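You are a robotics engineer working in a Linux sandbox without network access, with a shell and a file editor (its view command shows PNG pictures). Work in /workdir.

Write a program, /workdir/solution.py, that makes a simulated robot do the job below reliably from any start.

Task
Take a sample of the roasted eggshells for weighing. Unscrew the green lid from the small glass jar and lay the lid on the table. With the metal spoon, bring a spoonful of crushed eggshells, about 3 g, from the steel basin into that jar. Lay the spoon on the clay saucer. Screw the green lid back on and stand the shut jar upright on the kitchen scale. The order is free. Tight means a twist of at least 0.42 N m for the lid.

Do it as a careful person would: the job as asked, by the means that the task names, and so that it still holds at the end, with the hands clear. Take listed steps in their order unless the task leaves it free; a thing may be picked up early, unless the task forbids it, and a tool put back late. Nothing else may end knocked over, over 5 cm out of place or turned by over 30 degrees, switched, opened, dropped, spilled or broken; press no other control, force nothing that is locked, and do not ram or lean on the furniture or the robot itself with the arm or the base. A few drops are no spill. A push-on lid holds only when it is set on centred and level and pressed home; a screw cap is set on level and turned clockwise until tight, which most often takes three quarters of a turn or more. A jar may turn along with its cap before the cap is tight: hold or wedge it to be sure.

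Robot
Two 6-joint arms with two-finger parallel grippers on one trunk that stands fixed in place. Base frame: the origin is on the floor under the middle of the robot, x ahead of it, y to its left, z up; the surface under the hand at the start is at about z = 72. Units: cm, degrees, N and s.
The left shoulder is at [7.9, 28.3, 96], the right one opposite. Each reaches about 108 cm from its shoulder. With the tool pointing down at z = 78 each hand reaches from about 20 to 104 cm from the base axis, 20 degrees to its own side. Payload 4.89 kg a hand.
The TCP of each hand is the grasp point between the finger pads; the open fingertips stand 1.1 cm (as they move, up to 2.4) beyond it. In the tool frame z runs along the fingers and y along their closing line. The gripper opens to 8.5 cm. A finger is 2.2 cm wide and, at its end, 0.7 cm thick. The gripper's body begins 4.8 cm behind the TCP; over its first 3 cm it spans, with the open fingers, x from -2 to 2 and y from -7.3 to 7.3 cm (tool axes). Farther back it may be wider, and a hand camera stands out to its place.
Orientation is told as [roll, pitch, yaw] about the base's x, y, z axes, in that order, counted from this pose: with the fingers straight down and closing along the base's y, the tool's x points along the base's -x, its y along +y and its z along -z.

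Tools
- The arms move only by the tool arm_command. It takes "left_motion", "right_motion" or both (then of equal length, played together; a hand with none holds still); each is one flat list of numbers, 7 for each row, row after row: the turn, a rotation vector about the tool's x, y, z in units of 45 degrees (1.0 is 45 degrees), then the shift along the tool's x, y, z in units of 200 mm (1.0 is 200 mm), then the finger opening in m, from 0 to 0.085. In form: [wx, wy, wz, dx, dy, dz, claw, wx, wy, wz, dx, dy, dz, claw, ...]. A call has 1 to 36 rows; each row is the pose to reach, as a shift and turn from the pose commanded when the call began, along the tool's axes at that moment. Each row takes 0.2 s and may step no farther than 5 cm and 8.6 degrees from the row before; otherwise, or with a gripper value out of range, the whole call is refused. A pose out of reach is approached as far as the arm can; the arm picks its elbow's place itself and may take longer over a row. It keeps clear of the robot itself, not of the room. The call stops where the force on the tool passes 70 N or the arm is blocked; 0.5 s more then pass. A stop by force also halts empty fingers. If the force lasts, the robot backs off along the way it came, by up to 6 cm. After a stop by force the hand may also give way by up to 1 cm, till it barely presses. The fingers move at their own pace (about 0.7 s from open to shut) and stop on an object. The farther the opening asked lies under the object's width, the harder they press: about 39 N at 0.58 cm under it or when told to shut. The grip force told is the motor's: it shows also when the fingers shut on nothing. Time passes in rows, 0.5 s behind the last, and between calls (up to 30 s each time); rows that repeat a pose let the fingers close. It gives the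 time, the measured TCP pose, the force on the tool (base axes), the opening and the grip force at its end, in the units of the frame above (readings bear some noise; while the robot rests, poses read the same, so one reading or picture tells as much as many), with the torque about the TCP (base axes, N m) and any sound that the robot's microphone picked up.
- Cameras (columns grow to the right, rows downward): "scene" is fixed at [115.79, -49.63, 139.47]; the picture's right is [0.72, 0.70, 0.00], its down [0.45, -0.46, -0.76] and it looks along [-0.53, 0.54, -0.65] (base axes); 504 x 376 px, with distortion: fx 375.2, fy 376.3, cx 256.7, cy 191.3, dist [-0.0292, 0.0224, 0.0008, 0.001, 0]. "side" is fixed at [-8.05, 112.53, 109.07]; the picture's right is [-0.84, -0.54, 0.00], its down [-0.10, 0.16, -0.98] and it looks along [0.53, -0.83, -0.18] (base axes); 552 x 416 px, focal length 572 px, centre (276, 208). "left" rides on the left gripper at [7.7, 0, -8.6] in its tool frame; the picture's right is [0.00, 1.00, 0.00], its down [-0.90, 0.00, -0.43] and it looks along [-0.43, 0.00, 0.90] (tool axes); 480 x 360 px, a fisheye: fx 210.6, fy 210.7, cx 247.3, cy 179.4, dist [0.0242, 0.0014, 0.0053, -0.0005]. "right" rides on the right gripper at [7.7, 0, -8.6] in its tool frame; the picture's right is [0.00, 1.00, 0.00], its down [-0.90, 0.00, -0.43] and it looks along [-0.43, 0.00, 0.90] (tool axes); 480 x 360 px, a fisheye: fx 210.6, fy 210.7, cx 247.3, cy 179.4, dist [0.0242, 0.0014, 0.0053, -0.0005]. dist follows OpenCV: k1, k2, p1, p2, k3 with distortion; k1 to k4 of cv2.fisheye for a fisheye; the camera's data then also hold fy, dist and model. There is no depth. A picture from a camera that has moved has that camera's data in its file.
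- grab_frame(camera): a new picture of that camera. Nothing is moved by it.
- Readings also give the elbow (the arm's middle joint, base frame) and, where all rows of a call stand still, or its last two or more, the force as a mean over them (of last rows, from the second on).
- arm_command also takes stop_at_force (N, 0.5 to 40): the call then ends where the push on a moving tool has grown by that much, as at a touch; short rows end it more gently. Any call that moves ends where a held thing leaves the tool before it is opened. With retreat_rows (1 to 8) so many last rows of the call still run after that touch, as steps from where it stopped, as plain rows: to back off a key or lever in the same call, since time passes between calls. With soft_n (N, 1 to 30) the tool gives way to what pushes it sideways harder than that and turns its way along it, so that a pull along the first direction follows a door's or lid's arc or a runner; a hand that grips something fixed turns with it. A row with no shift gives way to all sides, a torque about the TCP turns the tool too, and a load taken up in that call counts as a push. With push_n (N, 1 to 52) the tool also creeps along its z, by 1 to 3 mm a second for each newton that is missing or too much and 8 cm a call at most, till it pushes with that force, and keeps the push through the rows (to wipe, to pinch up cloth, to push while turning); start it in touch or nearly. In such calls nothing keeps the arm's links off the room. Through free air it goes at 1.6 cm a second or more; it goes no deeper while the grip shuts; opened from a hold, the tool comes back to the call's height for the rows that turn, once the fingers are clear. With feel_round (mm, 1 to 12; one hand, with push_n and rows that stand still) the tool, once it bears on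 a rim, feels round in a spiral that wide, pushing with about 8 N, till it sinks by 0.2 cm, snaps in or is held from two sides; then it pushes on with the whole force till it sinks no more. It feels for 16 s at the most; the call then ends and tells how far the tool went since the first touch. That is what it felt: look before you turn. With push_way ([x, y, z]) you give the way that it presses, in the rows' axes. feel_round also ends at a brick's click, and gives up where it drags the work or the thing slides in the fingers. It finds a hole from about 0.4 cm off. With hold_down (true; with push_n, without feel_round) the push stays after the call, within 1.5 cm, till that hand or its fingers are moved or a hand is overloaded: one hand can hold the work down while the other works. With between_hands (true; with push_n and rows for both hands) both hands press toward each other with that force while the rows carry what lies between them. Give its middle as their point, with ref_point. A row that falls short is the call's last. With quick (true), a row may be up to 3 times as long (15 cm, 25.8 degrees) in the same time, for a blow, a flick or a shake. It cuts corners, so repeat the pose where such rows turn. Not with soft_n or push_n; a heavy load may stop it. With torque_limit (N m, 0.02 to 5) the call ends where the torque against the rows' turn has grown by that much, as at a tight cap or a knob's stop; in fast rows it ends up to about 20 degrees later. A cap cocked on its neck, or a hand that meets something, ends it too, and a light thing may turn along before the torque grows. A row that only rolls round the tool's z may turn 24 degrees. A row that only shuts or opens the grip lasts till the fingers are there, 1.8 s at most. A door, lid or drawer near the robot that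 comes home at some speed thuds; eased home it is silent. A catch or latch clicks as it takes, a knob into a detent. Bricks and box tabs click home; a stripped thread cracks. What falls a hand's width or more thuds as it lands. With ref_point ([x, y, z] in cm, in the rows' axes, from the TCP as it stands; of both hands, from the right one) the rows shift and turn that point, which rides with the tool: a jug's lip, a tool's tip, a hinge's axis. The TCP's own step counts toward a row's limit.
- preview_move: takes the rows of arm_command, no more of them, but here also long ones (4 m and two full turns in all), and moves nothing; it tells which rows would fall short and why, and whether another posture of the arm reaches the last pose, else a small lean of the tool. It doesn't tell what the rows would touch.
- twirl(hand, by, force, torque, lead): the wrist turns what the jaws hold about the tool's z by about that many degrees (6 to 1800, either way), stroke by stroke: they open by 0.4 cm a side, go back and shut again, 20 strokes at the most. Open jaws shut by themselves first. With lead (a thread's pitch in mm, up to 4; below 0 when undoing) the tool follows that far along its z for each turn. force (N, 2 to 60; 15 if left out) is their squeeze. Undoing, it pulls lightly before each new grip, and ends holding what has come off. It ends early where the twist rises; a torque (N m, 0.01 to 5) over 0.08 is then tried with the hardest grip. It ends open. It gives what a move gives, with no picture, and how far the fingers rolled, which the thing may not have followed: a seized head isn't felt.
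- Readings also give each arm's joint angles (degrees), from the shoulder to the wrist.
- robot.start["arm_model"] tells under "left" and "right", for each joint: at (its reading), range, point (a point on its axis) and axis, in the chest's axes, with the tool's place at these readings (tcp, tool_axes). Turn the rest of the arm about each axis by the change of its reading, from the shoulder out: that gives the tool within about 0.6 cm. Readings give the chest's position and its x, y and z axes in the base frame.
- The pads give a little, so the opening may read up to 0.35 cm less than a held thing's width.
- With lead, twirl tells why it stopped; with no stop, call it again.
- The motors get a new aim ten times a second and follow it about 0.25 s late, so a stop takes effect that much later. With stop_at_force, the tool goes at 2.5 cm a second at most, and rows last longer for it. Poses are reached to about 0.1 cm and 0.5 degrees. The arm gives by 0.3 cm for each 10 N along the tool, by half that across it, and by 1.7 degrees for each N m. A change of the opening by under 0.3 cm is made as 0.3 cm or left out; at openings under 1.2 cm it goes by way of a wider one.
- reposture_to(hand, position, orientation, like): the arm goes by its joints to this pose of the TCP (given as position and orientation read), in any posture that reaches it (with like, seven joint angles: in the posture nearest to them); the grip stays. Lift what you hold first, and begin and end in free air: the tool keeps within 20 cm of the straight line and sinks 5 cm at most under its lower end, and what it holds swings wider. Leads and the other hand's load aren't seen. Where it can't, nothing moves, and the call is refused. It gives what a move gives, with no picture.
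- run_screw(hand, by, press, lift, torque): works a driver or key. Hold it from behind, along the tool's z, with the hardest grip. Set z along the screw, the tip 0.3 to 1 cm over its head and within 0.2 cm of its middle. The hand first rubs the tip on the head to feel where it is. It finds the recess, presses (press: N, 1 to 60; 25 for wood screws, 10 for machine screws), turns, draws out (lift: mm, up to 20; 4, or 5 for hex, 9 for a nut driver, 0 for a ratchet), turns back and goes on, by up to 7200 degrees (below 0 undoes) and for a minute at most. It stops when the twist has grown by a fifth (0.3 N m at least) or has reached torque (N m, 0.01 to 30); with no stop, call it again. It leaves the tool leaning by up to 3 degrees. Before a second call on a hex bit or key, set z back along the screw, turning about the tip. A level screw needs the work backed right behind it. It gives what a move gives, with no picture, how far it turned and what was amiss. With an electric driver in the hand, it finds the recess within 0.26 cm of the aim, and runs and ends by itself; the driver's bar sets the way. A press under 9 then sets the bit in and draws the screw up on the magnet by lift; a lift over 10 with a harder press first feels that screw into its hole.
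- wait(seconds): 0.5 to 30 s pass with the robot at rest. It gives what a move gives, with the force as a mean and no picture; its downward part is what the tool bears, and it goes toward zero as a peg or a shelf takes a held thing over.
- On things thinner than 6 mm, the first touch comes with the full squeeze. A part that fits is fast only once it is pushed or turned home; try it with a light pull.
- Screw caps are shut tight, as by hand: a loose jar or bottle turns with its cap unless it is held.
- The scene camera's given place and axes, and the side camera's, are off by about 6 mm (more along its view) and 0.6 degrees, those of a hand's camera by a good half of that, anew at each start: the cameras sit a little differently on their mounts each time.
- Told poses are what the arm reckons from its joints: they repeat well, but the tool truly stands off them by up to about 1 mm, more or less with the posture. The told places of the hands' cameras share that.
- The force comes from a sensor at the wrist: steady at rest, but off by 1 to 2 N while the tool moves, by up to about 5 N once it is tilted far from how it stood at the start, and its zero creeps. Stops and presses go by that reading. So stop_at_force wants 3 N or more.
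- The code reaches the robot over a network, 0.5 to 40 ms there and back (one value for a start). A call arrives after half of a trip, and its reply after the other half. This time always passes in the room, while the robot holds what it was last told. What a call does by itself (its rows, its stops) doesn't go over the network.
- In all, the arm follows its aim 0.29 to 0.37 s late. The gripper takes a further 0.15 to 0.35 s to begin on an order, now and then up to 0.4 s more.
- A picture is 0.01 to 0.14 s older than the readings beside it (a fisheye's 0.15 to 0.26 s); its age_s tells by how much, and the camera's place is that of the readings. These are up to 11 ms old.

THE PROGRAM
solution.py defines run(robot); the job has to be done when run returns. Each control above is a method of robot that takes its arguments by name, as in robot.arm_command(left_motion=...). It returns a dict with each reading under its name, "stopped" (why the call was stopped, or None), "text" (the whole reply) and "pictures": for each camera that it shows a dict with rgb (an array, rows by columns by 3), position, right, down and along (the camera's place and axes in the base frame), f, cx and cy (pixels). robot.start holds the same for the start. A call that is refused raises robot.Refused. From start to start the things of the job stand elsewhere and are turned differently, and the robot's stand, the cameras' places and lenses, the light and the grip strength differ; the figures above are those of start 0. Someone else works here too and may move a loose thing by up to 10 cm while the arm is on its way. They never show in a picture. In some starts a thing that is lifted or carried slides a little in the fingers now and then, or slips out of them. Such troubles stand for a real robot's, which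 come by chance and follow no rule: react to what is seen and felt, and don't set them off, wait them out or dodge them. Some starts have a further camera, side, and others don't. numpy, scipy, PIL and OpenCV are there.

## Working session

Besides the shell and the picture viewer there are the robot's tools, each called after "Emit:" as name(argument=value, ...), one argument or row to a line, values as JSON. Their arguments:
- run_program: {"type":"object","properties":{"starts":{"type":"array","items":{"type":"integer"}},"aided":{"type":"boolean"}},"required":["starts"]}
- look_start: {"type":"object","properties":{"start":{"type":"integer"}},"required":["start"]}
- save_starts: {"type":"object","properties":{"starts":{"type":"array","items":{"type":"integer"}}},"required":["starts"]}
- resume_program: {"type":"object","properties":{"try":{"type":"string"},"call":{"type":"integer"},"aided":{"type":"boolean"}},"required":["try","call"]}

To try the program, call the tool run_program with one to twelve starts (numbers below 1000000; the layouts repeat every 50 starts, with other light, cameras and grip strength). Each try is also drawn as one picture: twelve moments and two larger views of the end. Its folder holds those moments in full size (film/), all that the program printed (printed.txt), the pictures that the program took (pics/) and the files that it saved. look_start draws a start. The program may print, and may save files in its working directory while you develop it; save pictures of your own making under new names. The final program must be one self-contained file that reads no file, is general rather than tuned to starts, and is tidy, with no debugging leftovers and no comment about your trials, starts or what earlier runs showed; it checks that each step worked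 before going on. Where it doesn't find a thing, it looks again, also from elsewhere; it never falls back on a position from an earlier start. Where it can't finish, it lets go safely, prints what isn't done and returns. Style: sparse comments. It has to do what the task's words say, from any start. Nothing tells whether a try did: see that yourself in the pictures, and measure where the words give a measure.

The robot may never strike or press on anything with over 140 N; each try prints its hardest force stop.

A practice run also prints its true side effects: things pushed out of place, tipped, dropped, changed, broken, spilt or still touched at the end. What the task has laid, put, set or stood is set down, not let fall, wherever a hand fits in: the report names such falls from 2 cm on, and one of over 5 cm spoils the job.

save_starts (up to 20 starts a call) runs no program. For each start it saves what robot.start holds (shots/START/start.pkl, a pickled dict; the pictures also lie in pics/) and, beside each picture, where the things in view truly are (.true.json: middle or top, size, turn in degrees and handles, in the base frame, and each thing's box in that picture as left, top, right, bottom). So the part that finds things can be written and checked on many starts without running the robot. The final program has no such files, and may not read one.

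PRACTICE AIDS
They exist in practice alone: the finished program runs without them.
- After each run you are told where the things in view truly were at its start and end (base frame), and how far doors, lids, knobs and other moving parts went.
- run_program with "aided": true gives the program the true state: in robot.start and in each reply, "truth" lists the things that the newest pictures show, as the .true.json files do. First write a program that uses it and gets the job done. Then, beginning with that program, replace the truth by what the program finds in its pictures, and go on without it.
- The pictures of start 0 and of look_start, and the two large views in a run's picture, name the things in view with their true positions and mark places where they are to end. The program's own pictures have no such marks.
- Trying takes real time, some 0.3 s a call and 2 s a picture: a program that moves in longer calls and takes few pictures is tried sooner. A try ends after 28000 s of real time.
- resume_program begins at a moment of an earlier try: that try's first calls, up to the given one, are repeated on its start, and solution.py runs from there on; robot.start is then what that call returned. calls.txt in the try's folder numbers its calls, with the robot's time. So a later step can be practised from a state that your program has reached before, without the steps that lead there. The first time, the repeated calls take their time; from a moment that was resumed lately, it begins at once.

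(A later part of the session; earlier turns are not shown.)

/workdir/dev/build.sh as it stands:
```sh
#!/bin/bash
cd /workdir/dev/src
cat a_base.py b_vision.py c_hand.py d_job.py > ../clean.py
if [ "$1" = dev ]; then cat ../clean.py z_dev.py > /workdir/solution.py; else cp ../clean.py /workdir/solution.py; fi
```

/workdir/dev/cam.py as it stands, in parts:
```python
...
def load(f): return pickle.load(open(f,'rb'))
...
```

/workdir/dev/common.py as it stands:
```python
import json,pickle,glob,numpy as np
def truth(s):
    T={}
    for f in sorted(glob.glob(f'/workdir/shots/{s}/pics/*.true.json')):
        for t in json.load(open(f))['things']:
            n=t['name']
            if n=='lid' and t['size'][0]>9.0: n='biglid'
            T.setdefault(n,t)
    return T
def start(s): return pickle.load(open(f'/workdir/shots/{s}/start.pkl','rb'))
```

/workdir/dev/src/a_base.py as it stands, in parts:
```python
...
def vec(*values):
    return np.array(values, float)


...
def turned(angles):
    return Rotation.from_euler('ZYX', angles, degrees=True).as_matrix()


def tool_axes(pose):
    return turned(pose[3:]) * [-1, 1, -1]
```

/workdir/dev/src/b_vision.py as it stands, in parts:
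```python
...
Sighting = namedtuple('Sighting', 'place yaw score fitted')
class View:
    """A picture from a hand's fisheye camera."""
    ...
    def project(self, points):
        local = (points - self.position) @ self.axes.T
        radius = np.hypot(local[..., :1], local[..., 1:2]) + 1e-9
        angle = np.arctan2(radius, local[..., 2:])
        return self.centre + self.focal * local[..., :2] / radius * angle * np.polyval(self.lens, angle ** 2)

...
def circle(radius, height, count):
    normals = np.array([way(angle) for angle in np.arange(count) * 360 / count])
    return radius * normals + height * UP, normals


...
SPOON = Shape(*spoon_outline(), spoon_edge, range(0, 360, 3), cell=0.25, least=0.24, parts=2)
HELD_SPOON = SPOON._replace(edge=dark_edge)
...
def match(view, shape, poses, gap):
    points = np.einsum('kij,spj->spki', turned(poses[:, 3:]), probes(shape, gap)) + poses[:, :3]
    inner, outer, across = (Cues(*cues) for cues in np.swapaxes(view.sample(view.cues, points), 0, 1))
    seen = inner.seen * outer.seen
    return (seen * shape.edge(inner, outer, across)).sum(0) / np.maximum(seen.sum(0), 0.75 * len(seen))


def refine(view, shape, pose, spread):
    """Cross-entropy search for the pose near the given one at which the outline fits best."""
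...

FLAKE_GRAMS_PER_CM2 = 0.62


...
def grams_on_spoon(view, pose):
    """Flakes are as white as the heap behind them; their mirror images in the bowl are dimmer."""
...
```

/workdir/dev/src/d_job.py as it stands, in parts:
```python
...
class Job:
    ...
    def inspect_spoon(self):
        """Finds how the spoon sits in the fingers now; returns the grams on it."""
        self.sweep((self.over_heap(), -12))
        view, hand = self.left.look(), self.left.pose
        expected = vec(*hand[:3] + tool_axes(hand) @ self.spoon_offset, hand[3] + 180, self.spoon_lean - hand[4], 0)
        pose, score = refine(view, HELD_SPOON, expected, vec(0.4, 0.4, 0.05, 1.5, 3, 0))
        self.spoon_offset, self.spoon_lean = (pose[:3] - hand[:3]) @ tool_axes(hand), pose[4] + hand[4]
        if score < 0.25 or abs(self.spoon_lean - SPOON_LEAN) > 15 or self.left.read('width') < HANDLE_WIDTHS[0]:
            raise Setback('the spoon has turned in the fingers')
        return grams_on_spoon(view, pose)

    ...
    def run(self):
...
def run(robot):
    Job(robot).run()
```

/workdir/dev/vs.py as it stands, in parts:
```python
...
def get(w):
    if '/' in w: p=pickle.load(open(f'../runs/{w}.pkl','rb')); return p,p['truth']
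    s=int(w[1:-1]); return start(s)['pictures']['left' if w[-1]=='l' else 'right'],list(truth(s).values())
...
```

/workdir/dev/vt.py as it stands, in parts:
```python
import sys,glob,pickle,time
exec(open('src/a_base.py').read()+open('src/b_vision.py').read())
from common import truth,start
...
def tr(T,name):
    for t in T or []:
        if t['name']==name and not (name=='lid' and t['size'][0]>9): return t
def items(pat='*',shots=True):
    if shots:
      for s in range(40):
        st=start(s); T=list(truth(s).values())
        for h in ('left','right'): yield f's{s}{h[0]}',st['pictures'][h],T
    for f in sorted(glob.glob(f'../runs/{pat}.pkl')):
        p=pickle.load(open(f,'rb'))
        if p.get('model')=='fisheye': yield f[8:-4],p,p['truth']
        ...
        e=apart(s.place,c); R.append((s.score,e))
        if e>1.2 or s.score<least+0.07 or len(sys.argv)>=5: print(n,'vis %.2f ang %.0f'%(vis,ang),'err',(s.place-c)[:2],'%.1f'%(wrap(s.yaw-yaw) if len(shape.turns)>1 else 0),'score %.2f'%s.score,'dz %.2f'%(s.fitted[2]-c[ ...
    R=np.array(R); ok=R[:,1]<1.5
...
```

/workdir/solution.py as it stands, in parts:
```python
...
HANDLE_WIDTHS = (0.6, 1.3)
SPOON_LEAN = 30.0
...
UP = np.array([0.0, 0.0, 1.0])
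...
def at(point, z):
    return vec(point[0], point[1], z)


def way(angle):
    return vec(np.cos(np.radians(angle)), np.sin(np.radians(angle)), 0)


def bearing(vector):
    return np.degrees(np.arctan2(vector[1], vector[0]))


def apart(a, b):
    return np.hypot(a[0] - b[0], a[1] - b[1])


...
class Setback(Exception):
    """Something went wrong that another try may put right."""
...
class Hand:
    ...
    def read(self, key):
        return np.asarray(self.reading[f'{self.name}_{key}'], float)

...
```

View /workdir/dev/m.png

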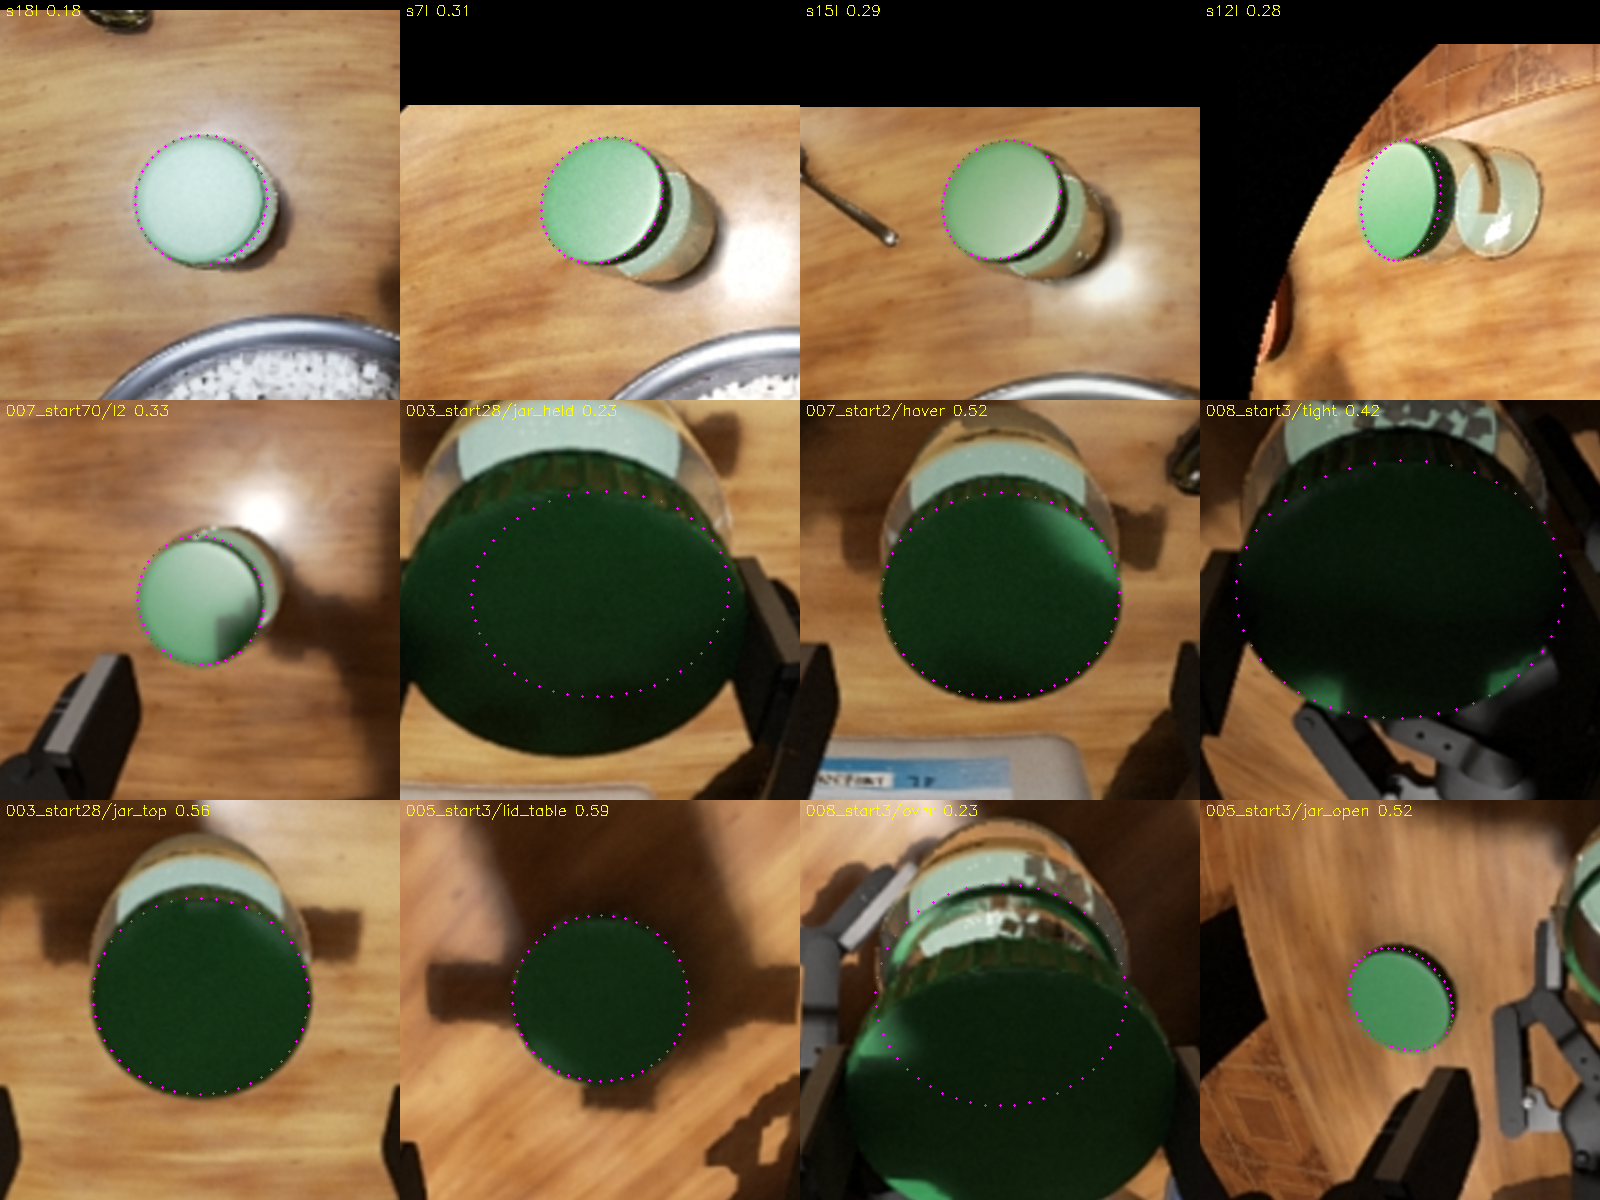

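```bash
cd /workdir/dev; python3 - <<'EOF'
import pickle
p=pickle.load(open('../runs/009_start4/b0.pkl','rb')); print(p.keys()); print({k:v for k,v in p.items() if k not in('rgb','truth')}); print([t for t in p['truth'] if t['name']=='spoon'])
EOF
sed -n 1,200p e8.py
```

```text
dict_keys(['position', 'right', 'down', 'along', 'f', 'cx', 'cy', 'fy', 'dist', 'model', 'age_s', 'rgb', 'pose', 'truth'])
{'position': array([ 65.11,  21.54, 106.46]), 'right': array([ 4.987e-01, -8.668e-01,  3.000e-04]), 'down': array([-0.864 , -0.4971, -0.0801]), 'along': array([ 0.0696,  0.0396, -0.9968]), 'f': 210.6, 'cx': 247.3, 'cy': 179.4, 'fy': 210.7, 'dist': array([ 0.0242,  0.0014,  0.0053, -0.0005]), 'model': 'fisheye', 'age_s': 0.253, 'pose': {'left': array([  63.06,   20.21,   95.07, -150.1 ,   30.1 ,    0.  ]), 'right': array([ 5.0040e+01, -2.9940e+01,  1.0002e+02,  0.0000e+00,  1.9900e+01,
       -1.0000e-01])}}
[{'name': 'spoon', 'centre': [65.7, 21.8, 93.1], 'size': [18.9, 3.9, 1.8], 'yaw': 30.0, 'tilt': 0, 'foot_top_z': [92.2, 94.1], 'handles': [[63.4, 20.5, 93.1]]}]
def run(robot):
    g = Rig(robot); L, R = g.left, g.right
    def pv(*goals):
        path=[]; a=L.aim
        for q in goals: path+=line(a,V(*q),15,40); a=V(*q)
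        R0=frame(*L.aim[3:]); rows=[]
        for q in path: rows += [*Rot.from_matrix(R0.T@frame(*q[3:])).as_rotvec()/(np.pi/4), *(R0.T@(q[:3]-L.aim[:3])/20), 0.085]
        r=robot.preview_move(left_motion=[float(x) for x in rows]); return r,len(path)
    for q in ([50,30,75,-100,30,0],[37,41,75,-173,30,0],[45,-60,76,-200,0,0],[57,49,96,-150,-60,0]):
        print(q,pv(q))
    for x in (28,33,38,43):
        for y in (5,25,45):
            o=[]
            for yaw in (-180,-150,-120,-90,0,90,120,150):
                r,n=pv([x,y,90,yaw,30,0],[x,y,75,yaw,30,0]); o.append(r['text'][:28])
            print(x,y,o)
    r=robot.wait(seconds=0.5); print(r)
```

```bash
cd /workdir/dev; cat > vh.py <<'EOF'
from vt import *
import os; Z=float(os.environ.get("Z",2.5))
ims=[]; rng=np.random.default_rng(1)
for w in sys.argv[1:]:
    p=pickle.load(open(f'../runs/{w}.pkl','rb')); t=tr(p['truth'],'spoon'); v=View(p); hand=p['pose']['left']
    dip=30-hand[4]
    off=(vec(0,0,-2.8))@tool_axes(vec(0,0,0,0,30,0))
    exp=vec(*hand[:3]+tool_axes(hand)@off,hand[3]+180,dip,0)
    pose,score=refine(v,HELD_SPOON,exp,vec(0.4,0.4,0.05,1.5,3,0))
    g=grams_on_spoon(v,pose)
    mid=pose[:3]+turned(pose[3:])@vec(3,0,.9)
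    print(w,'dip %.0f'%dip,'chg',pose-exp,'score %.2f'%score,'mid err',t and mid-t['centre'],'tilt',t and t['tilt'],'g %.2f = %.1f flakes'%(g,g/.375))
    im=cv2.resize(p['rgb'][:,:,::-1],None,fx=Z,fy=Z,interpolation=cv2.INTER_CUBIC)
    uv=v.project(pose[:3]+SPOON.points@turned(pose[3:]).T)*Z+(Z-1)/2
    for u in uv: cv2.circle(im,np.int32(u).tolist(),1,(255,0,255),-1)
    m=np.int32(uv[22:].mean(0)); im=cv2.copyMakeBorder(im,160,160,130,130,0)[m[1]:m[1]+320,m[0]:m[0]+260].copy()
    cv2.putText(im,w[4:]+' %.1f'%(g/.375),(5,15),0,0.5,(0,0,255),2); ims.append(im)
while len(ims)%6: ims.append(ims[0]*0)
cv2.imwrite('m.png',np.vstack([np.hstack(ims[i:i+6]) for i in range(0,len(ims),6)]))
EOF
python3 vh.py 009_start4/{a,b,c}{0,1,2,3,4,5} 009_start38/b{0,1,2,3,4,5} 009_start17/b{0,1,2} 009_start4/empty
```

```text
009_start4/a0 dip 0 chg [ 0.15  0.04 -0.01 -0.07  0.51  0.  ] score 0.31 mid err [ 0.14 -0.03 -0.07] tilt 1 g 2.19 = 5.8 flakes
009_start4/a1 dip 0 chg [ 0.21  0.   -0.01 -0.25  1.92  0.  ] score 0.42 mid err [ 0.24 -0.08 -0.02] tilt 1 g 0.37 = 1.0 flakes
009_start4/a2 dip -4 chg [ 0.29  0.03 -0.01  1.1   4.15  0.  ] score 0.28 mid err [ 0.35  0.03 -0.39] tilt 8 g 4.13 = 11.0 flakes
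009_start4/a3 dip -4 chg [ 0.22  0.04 -0.01  0.13 -2.86  0.  ] score 0.31 mid err [ 0.3   0.1  -0.75] tilt 22 g 0.54 = 1.5 flakes
009_start4/a4 dip -4 chg [-0.03 -0.14  0.01  0.48  1.3   0.  ] score 0.29 mid err [ 0.06 -0.06 -0.85] tilt 22 g 0.62 = 1.7 flakes
009_start4/a5 dip -4 chg [ 0.2   0.03  0.01 -0.09 -3.52  0.  ] score 0.32 mid err [ 0.22 -0.04 -0.66] tilt 22 g 0.53 = 1.4 flakes
009_start4/b0 dip -0 chg [ 0.26  0.04 -0.02 -0.14  1.55  0.  ] score 0.38 mid err [ 0.24 -0.05 -0.03] tilt 0 g 2.94 = 7.8 flakes
009_start4/b1 dip 0 chg [ 0.21  0.04 -0.01 -0.01  1.58  0.  ] score 0.44 mid err [0.15 0.01 0.02] tilt 1 g 0.25 = 0.7 flakes
009_start4/b2 dip -4 chg [ 0.05 -0.1   0.02  0.82 -4.04  0.  ] score 0.36 mid err [-0.09 -0.18  0.05] tilt 8 g 3.65 = 9.7 flakes
009_start4/b3 dip -4 chg [ 0.22  0.03  0.01  0.05 -2.97  0.  ] score 0.31 mid err [ 0.33  0.06 -0.67] tilt 22 g 0.54 = 1.4 flakes
009_start4/b4 dip -4 chg [ 0.04 -0.07  0.02  0.62 -4.69  0.  ] score 0.30 mid err [ 0.03 -0.06 -0.57] tilt 22 g 0.49 = 1.3 flakes
009_start4/b5 dip -4 chg [ 0.15 -0.02  0.   -0.13 -3.93  0.  ] score 0.32 mid err [ 0.16 -0.07 -0.65] tilt 22 g 0.53 = 1.4 flakes
009_start4/c0 dip -0 chg [ 0.11 -0.05 -0.02 -0.16 -0.15  0.  ] score 0.42 mid err [ 0.06 -0.11  0.05] tilt 0 g 6.60 = 17.6 flakes
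009_start4/c1 dip 0 chg [ 0.18  0.02 -0.01  0.05  1.62  0.  ] score 0.45 mid err [ 0.16 -0.02  0.01] tilt 1 g 1.59 = 4.2 flakes
009_start4/c2 dip -4 chg [-0.04  0.13  0.   -0.48 -2.62  0.  ] score 0.37 mid err [-0.06  0.03 -0.03] tilt 8 g 7.77 = 20.7 flakes
009_start4/c3 dip -4 chg [ 0.03 -0.03  0.01  0.7  -5.58  0.  ] score 0.31 mid err [ 0.11 -0.02 -0.59] tilt 22 g 2.02 = 5.4 flakes
009_start4/c4 dip -4 chg [ 0.17 -0.32  0.01  2.63 -3.49  0.  ] score 0.31 mid err [ 0.14 -0.18 -0.67] tilt 22 g 2.20 = 5.9 flakes
009_start4/c5 dip -4 chg [ 0.1  -0.05  0.01  0.8  -3.    0.  ] score 0.31 mid err [ 0.14 -0.02 -0.65] tilt 22 g 2.21 = 5.9 flakes
009_start38/b0 dip -0 chg [ 0.25 -0.07  0.01  0.72 -2.68  0.  ] score 0.42 mid err [ 0.14 -0.03  0.15] tilt 1 g 2.16 = 5.7 flakes
009_start38/b1 dip -0 chg [ 0.26 -0.1   0.01  0.93 -2.63  0.  ] score 0.48 mid err [ 0.1  -0.11  0.19] tilt 1 g 0.27 = 0.7 flakes
009_start38/b2 dip -4 chg [ 0.29 -0.    0.01  1.01 -7.18  0.  ] score 0.43 mid err [ 0.05 -0.04  0.12] tilt 9 g 3.51 = 9.4 flakes
009_start38/b3 dip -4 chg [0.25 0.06 0.02 0.91 0.04 0.  ] score 0.31 mid err [ 0.34  0.11 -0.91] tilt 21 g 0.72 = 1.9 flakes
009_start38/b4 dip -4 chg [ 0.32 -0.01  0.    1.55 -0.28  0.  ] score 0.33 mid err [ 0.41  0.04 -0.83] tilt 21 g 0.67 = 1.8 flakes
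009_start38/b5 dip -4 chg [ 0.26  0.09 -0.    1.91  1.45  0.  ] score 0.29 mid err [ 0.37  0.17 -0.94] tilt 21 g 0.76 = 2.0 flakes
009_start17/b0 dip 0 chg [ 0.07 -0.1   0.    0.52  2.21  0.  ] score 0.34 mid err [ 0.23 -0.1  -0.08] tilt 3 g 3.39 = 9.0 flakes
009_start17/b1 dip 0 chg [-0.65 -0.7   0.    1.03  2.96  0.  ] score 0.44 mid err [-0.12 -0.41  0.21] tilt 5 g 0.19 = 0.5 flakes
009_start17/b2 dip -46 chg [ 0.63 -0.17  0.02  1.07 -4.71  0.  ] score 0.17 mid err [4.67 1.63 9.85] tilt 177 g 1.94 = 5.2 flakes
009_start4/empty dip 0 chg [ 0.3   0.1  -0.01 -0.11  2.26  0.  ] score 0.46 mid err [ 0.35  0.09 -0.12] tilt 1 g 0.00 = 0.0 flakes
```

View /workdir/dev/m.png

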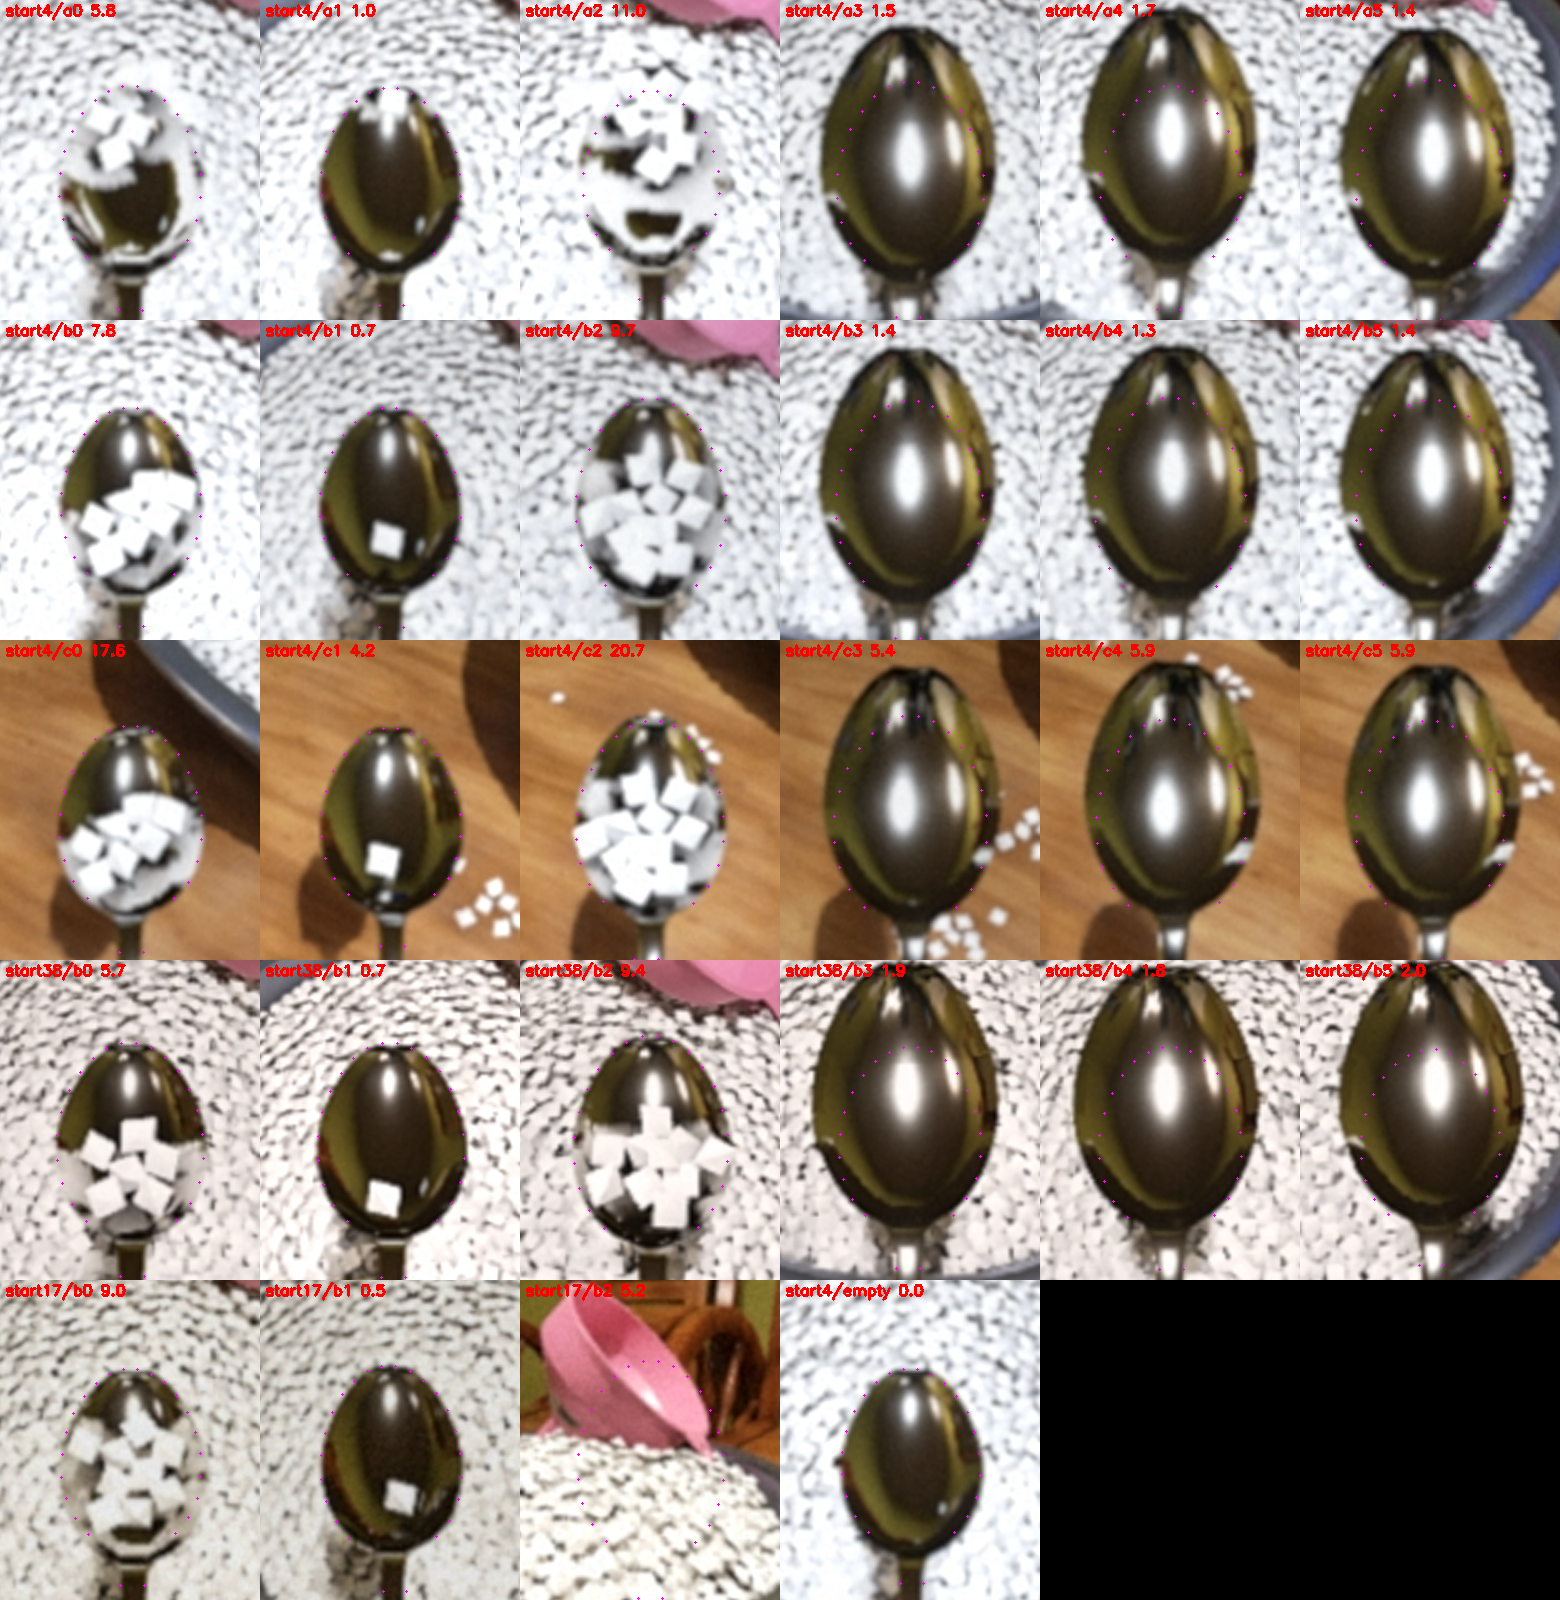

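```bash
cd /workdir/dev; python3 - <<'EOF'
import re
p='src/b_vision.py'; s=open(p).read()
s=s.replace("""    seen = inner.seen * outer.seen
    return (seen * shape.edge(inner, outer, across)).sum(0) / np.maximum(seen.sum(0), 0.75 * len(seen))
""","""    seen = (inner.seen * outer.seen).reshape(shape.parts, -1, len(poses))
    supports = (seen * shape.edge(inner, outer, across).reshape(seen.shape)).mean(1) / np.maximum(seen.mean(1), 0.75)
    return np.maximum(supports, 0).prod(0) ** (1 / shape.parts)
""")
s=s.replace("""FLAKE_GRAMS_PER_CM2 = 0.62
""","""def find_held_spoon(view, expected):
    \"\"\"The spoon's pose near the expected one, or None; it may have slid and pivoted between the pads.\"\"\"
    fits = [refine(view, HELD_SPOON, expected + vec(0, 0, 0, 0, pivot, 0), vec(0.4, 0.4, 0.05, 1.5, 4, 0))
            for pivot in (0, -15, 15)]
    pose, score = max(fits, key=lambda fit: fit[1] - abs(fit[0][4] - expected[4]) / 400)
    return pose if score > HELD_SPOON.least else None


FLAKE_GRAMS_PER_CM2 = 0.62
""")
open(p,'w').write(s)
p='src/d_job.py'; s=open(p).read()
s=s.replace("""        pose, score = refine(view, HELD_SPOON, expected, vec(0.4, 0.4, 0.05, 1.5, 3, 0))
        self.spoon_offset, self.spoon_lean = (pose[:3] - hand[:3]) @ tool_axes(hand), pose[4] + hand[4]
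        if score < 0.25 or abs(self.spoon_lean - SPOON_LEAN) > 15 or self.left.read('width') < HANDLE_WIDTHS[0]:
            raise Setback('the spoon has turned in the fingers')
""","""        pose = find_held_spoon(view, expected)
        if pose is None or self.left.read('width') < HANDLE_WIDTHS[0]:
            raise Setback('the spoon has slipped')
        self.spoon_offset, self.spoon_lean = (pose[:3] - hand[:3]) @ tool_axes(hand), pose[4] + hand[4]
        if abs(self.spoon_lean - SPOON_LEAN) > 15:
            raise Setback('the spoon has turned in the fingers')
""")
open(p,'w').write(s)
p='vh.py'; s=open(p).read()
s=s.replace("pose,score=refine(v,HELD_SPOON,exp,vec(0.4,0.4,0.05,1.5,3,0))","pose=find_held_spoon(v,exp)\n    if pose is None: print(w,'NONE'); continue\n    score=match(v,HELD_SPOON,pose[None],0.1)[0]")
open(p,'w').write(s)
EOF
python3 vh.py 009_start4/{a,b}{0,1,2,3,4,5} 009_start38/b{0,1,2,3,4,5} 009_start17/b{0,1,2} 009_start4/empty
cat > mock.py <<'EOF'
import sys,types,numpy as np
from scipy.spatial.transform import Rotation as Rot
sys.path.insert(0,'/workdir'); import solution as S
from solution import vec,at,way,apart,tool_axes,turned,UP
from common import truth,start
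class Refused(Exception): pass
class Mock:
    mock=True; Refused=Refused
    def __init__(s,n,fail=0.0):
        s.start=start(n); T=truth(n); s.t=0; s.n=0; s.rng=np.random.default_rng(n); s.fail=fail; s.pics=0
        s.P={h:vec(*s.start[h+'_position']) for h in('left','right')}; s.R={h:tool_axes(np.zeros(6)) for h in s.P}; s.W={h:8.5 for h in s.P}; s.held={h:None for h in s.P}
        s.jar=at(T['sample jar']['centre'],83.1); s.lid=None; s.thread=270; s.syaw=T['spoon']['yaw']; s.spoon=at(T['spoon']['centre'],72)-3*way(s.syaw); s.T=T; s.Tz=0; s.F=0
    def rd(s,stopped=None):
        d={'stopped':stopped,'text':'','time':round(s.t,1)}
        for h in s.P:
            y,p,r=Rot.from_matrix(s.R[h]*[-1,1,-1]).as_euler('ZYX',degrees=True)
            d.update({h+'_position':s.P[h].round(2).tolist(),h+'_orientation':np.round([r,p,y],1).tolist(),h+'_contact_force':[0,0,s.F],h+'_mean force':[0,0,s.F],h+'_wrist_torque':[0,0,s.Tz],h+'_width':s.W[h],h+'_finger_force':0})
        return d
    def wait(s,seconds): s.t+=seconds; return s.rd()
    def grab_frame(s,camera): s.pics+=1; return dict(s.rd(),pictures={camera:dict(s.start['pictures'][camera],position=s.P[camera]+s.R[camera]@[7.7,0,-8.6])})
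    def preview_move(s,**kw):
        rows=np.reshape(list(kw.values())[0],(-1,7)); assert len(rows)<=36,len(rows); return {'text':'ok'}
    def floor(s,h):
        p=s.P[h]; k=s.held[h]
        if k=='jar': return 83.2+1.8*(apart(p,s.T['kitchen scale']['centre'])<10)
        if k=='lid': return 83.7 if apart(p,s.jar)<1 else 73.6
        if k=='spoon': return 75.5 if apart(p,s.T['plant saucer']['centre'])<8 else 74.5
        return 75.6 if s.W[h]<0.5 else 74.5 if s.W[h]<3 else 73.1
    def arm_command(s,stop_at_force=None,torque_limit=None,**kw):
        (k,rows),=kw.items(); h=k[:-7]; rows=np.reshape(rows,(-1,7)); assert 1<=len(rows)<=36
        P0,R0=s.P[h].copy(),s.R[h].copy(); s.t+=.5
        for r in rows:
            P=P0+R0@r[3:6]*20; R=R0@Rot.from_rotvec(r[:3]*np.pi/4).as_matrix(); w=np.degrees(Rot.from_matrix(s.R[h].T@R).as_rotvec()); d=np.linalg.norm(P-s.P[h])
            assert d<=5 and 0<=r[6]<=0.085,(d,r)
            assert np.linalg.norm(w)<=8.6 or (np.linalg.norm(w)<=24 and d<1e-3 and np.hypot(*w[:2])<.01),(w,d)
            s.t+=max(.2,d/2.5 if stop_at_force else 0)
            if s.rng.random()<s.fail: return s.rd('blocked')
            if stop_at_force and P[2]<s.floor(h)-1e-6 and P[2]<s.P[h][2]: s.P[h]=at(P,s.floor(h)); return s.rd('touch')
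            s.P[h],s.R[h]=P,R; c=r[6]*100; k=s.held[h]
            if k=='screwed':
                s.thread+=w[2]; s.Tz=max(0,(s.thread-260)*.04); s.F=-6*(P[2]>83.55)
                if s.thread<0: s.held[h]='lid'; s.F=0; s.thread=0
                elif torque_limit and s.Tz>torque_limit: return s.rd('torque')
            if k and c>s.W[h]:
                if k=='jar': s.jar=P-.1*UP
                if k=='lid': s.lid=None if apart(P,s.jar)<1 else at(P,73.5)
                if k=='spoon': s.spoon=at(P+R@s.so,72); s.syaw=S.bearing(R@s.sd)
                s.held[h]=k=None; s.Tz=s.F=0
            if not k:
                s.W[h]=c
                if c<8.2 and apart(P,s.jar)<3 and P[2]<80: s.held[h],s.W[h]='side',8.2
                elif c<7 and s.lid is None and np.linalg.norm(P-s.jar)<1.2: s.held[h],s.W[h]='screwed' if s.held['right']=='side' else 'jar',7.1
                elif c<7 and s.lid is not None and np.linalg.norm(P-s.lid)<1: s.held[h],s.W[h]='lid',7.1
                elif c<.9 and apart(P,s.spoon)<2.5 and P[2]<75: s.held[h],s.W[h]='spoon',.95; s.so=(s.spoon-P)@R; s.sd=way(s.syaw)@R
        return s.rd()
    def find(s,view,shape,around,reach):
        g=lambda n:at(s.T[n]['centre'],72)
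        p,y={id(S.LID):(s.jar if s.lid is None else s.lid,0),id(S.SPOON):(s.spoon,s.syaw),id(S.SCALE):(g('kitchen scale'),0),id(S.BASIN):(g('steel basin'),0),id(S.SAUCER):(g('plant saucer'),0)}[id(shape)]
        if np.abs(p-around)[:2].max()>reach or abs(p[2]-around[2])>3 or s.rng.random()<s.fail*20: return None
        return S.Sighting(at(p,around[2]),y,.6,p)
if __name__=='__main__':
    import io,contextlib
    for n in eval(sys.argv[1]):
        m=Mock(n,float(sys.argv[2])); S._find=m.find; S._refine=lambda v,sh,p,sp:(p,.5); g=[0]
        def gs(v,p):
            who=[f.name for f in S.traceback.extract_stack()]
            r=m.rng.uniform(1,4.5) if S.JOB.scoops>g[0] else 0; g[0]=S.JOB.scoops; return r
        S._gs=gs; S._gj=lambda v,j:3
        out=io.StringIO()
        try:
            with contextlib.redirect_stdout(out): S.run(m)
        finally: open('o1.txt','w').write(out.getvalue())
        print(n,'t %.0f calls %d pics %d'%(m.t,S.SPY.n,m.pics),[l for l in out.getvalue().split('\n') if l.startswith(('Try','Free','Not','Done'))])
EOF
./build.sh dev; python3 mock.py 'range(40)' 0
```

```text
009_start4/a0 dip 0 chg [ 0.46  0.2   0.    0.2  18.81  0.  ] score 0.29 mid err [ 0.54  0.2  -1.04] tilt 1 g 0.28 = 0.8 flakes
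009_start4/a1 dip 0 chg [ 0.22 -0.   -0.01 -0.24  2.01  0.  ] score 0.41 mid err [ 0.25 -0.08 -0.02] tilt 1 g 0.37 = 1.0 flakes
009_start4/a2 dip -4 chg [ 0.2  -0.03  0.    1.05  3.46  0.  ] score 0.27 mid err [ 0.25 -0.04 -0.34] tilt 8 g 4.04 = 10.8 flakes
009_start4/a3 dip -4 chg [  0.15   0.01   0.04   0.16 -17.79   0.  ] score 0.39 mid err [-0.12 -0.13  0.  ] tilt 22 g 0.33 = 0.9 flakes
009_start4/a4 dip -4 chg [  0.21   0.01   0.02   0.36 -18.1    0.  ] score 0.41 mid err [-0.14 -0.18  0.08] tilt 22 g 0.32 = 0.8 flakes
009_start4/a5 dip -4 chg [  0.27   0.05   0.02   0.31 -17.64   0.  ] score 0.40 mid err [-0.07 -0.2   0.  ] tilt 22 g 0.32 = 0.9 flakes
009_start4/b0 dip -0 chg [ 0.25  0.03 -0.01 -0.08  1.66  0.  ] score 0.38 mid err [ 0.24 -0.05 -0.02] tilt 0 g 3.02 = 8.1 flakes
009_start4/b1 dip 0 chg [ 0.28  0.07 -0.01  0.03  2.03  0.  ] score 0.43 mid err [ 0.22  0.05 -0.01] tilt 1 g 0.25 = 0.7 flakes
009_start4/b2 dip -4 chg [ 0.05 -0.1   0.02  0.84 -4.07  0.  ] score 0.36 mid err [-0.08 -0.18  0.05] tilt 8 g 3.65 = 9.7 flakes
009_start4/b3 dip -4 chg [  0.19   0.02   0.02   0.19 -18.01   0.  ] score 0.39 mid err [-0.08 -0.16  0.04] tilt 22 g 0.32 = 0.9 flakes
009_start4/b4 dip -4 chg [  0.22   0.02   0.02   0.35 -17.77   0.  ] score 0.41 mid err [-0.11 -0.16  0.04] tilt 22 g 0.31 = 0.8 flakes
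009_start4/b5 dip -4 chg [  0.24   0.03   0.01   0.27 -17.44   0.  ] score 0.41 mid err [-0.1  -0.19 -0.02] tilt 22 g 0.33 = 0.9 flakes
009_start38/b0 dip -0 chg [ 0.25 -0.07  0.01  0.71 -2.7   0.  ] score 0.42 mid err [ 0.15 -0.03  0.15] tilt 1 g 2.16 = 5.7 flakes
009_start38/b1 dip -0 chg [ 0.25 -0.11 -0.01  0.9  -2.63  0.  ] score 0.46 mid err [ 0.1  -0.13  0.17] tilt 1 g 0.27 = 0.7 flakes
009_start38/b2 dip -4 chg [ 0.29 -0.    0.01  0.99 -7.26  0.  ] score 0.45 mid err [ 0.05 -0.04  0.12] tilt 9 g 3.51 = 9.4 flakes
009_start38/b3 dip -4 chg [  0.67   0.25   0.     1.38 -20.23   0.  ] score 0.43 mid err [0.27 0.03 0.02] tilt 21 g 0.34 = 0.9 flakes
009_start38/b4 dip -4 chg [  0.46   0.18   0.01   1.08 -21.42   0.  ] score 0.43 mid err [ 0.04 -0.11  0.16] tilt 21 g 0.30 = 0.8 flakes
009_start38/b5 dip -4 chg [  0.49   0.16   0.     1.24 -21.     0.  ] score 0.45 mid err [ 0.09 -0.11  0.12] tilt 21 g 0.33 = 0.9 flakes
009_start17/b0 dip 0 chg [ 0.07 -0.11 -0.    0.51  2.17  0.  ] score 0.34 mid err [ 0.22 -0.11 -0.08] tilt 3 g 3.36 = 9.0 flakes
009_start17/b1 dip 0 chg [-0.52 -0.46 -0.01  0.16  4.53  0.  ] score 0.45 mid err [ 0.05 -0.2   0.11] tilt 5 g 0.20 = 0.5 flakes
009_start17/b2 NONE
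009_start4/empty dip 0 chg [ 0.32  0.11 -0.01 -0.1   2.37  0.  ] score 0.46 mid err [ 0.36  0.1  -0.13] tilt 1 g 0.00 = 0.0 flakes
0 t 322 calls 284 pics 45 ['Done.']
1 t 383 calls 331 pics 55 ['Done.']
2 t 308 calls 278 pics 42 ['Done.']
3 t 280 calls 256 pics 40 ['Done.']
4 t 278 calls 256 pics 40 ['Done.']
5 t 274 calls 252 pics 39 ['Done.']
6 t 254 calls 238 pics 38 ['Done.']
7 t 258 calls 239 pics 38 ['Done.']
8 t 330 calls 289 pics 46 ['Done.']
9 t 336 calls 292 pics 47 ['Done.']
10 t 287 calls 260 pics 40 ['Done.']
11 t 269 calls 251 pics 39 ['Done.']
12 t 360 calls 306 pics 50 ['Done.']
13 t 287 calls 264 pics 41 ['Done.']
14 t 311 calls 281 pics 47 ['Done.']
15 t 288 calls 271 pics 43 ['Done.']
16 t 279 calls 256 pics 40 ['Done.']
17 t 306 calls 274 pics 43 ['Done.']
18 t 327 calls 290 pics 49 ['Done.']
19 t 279 calls 253 pics 41 ['Done.']
20 t 289 calls 262 pics 43 ['Done.']
21 t 292 calls 269 pics 42 ['Done.']
22 t 285 calls 254 pics 41 ['Done.']
23 t 350 calls 301 pics 49 ['Done.']
24 t 352 calls 302 pics 51 ['Done.']
25 t 283 calls 257 pics 40 ['Done.']
26 t 285 calls 257 pics 40 ['Done.']
27 t 268 calls 248 pics 40 ['Done.']
28 t 307 calls 274 pics 43 ['Done.']
29 t 270 calls 248 pics 40 ['Done.']
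30 t 308 calls 272 pics 43 ['Done.']
31 t 280 calls 252 pics 39 ['Done.']
32 t 276 calls 252 pics 39 ['Done.']
33 t 266 calls 246 pics 38 ['Done.']
34 t 285 calls 257 pics 40 ['Done.']
35 t 285 calls 258 pics 42 ['Done.']
36 t 264 calls 246 pics 38 ['Done.']
37 t 291 calls 262 pics 41 ['Done.']
38 t 295 calls 266 pics 42 ['Done.']
39 t 322 calls 281 pics 45 ['Done.']
```

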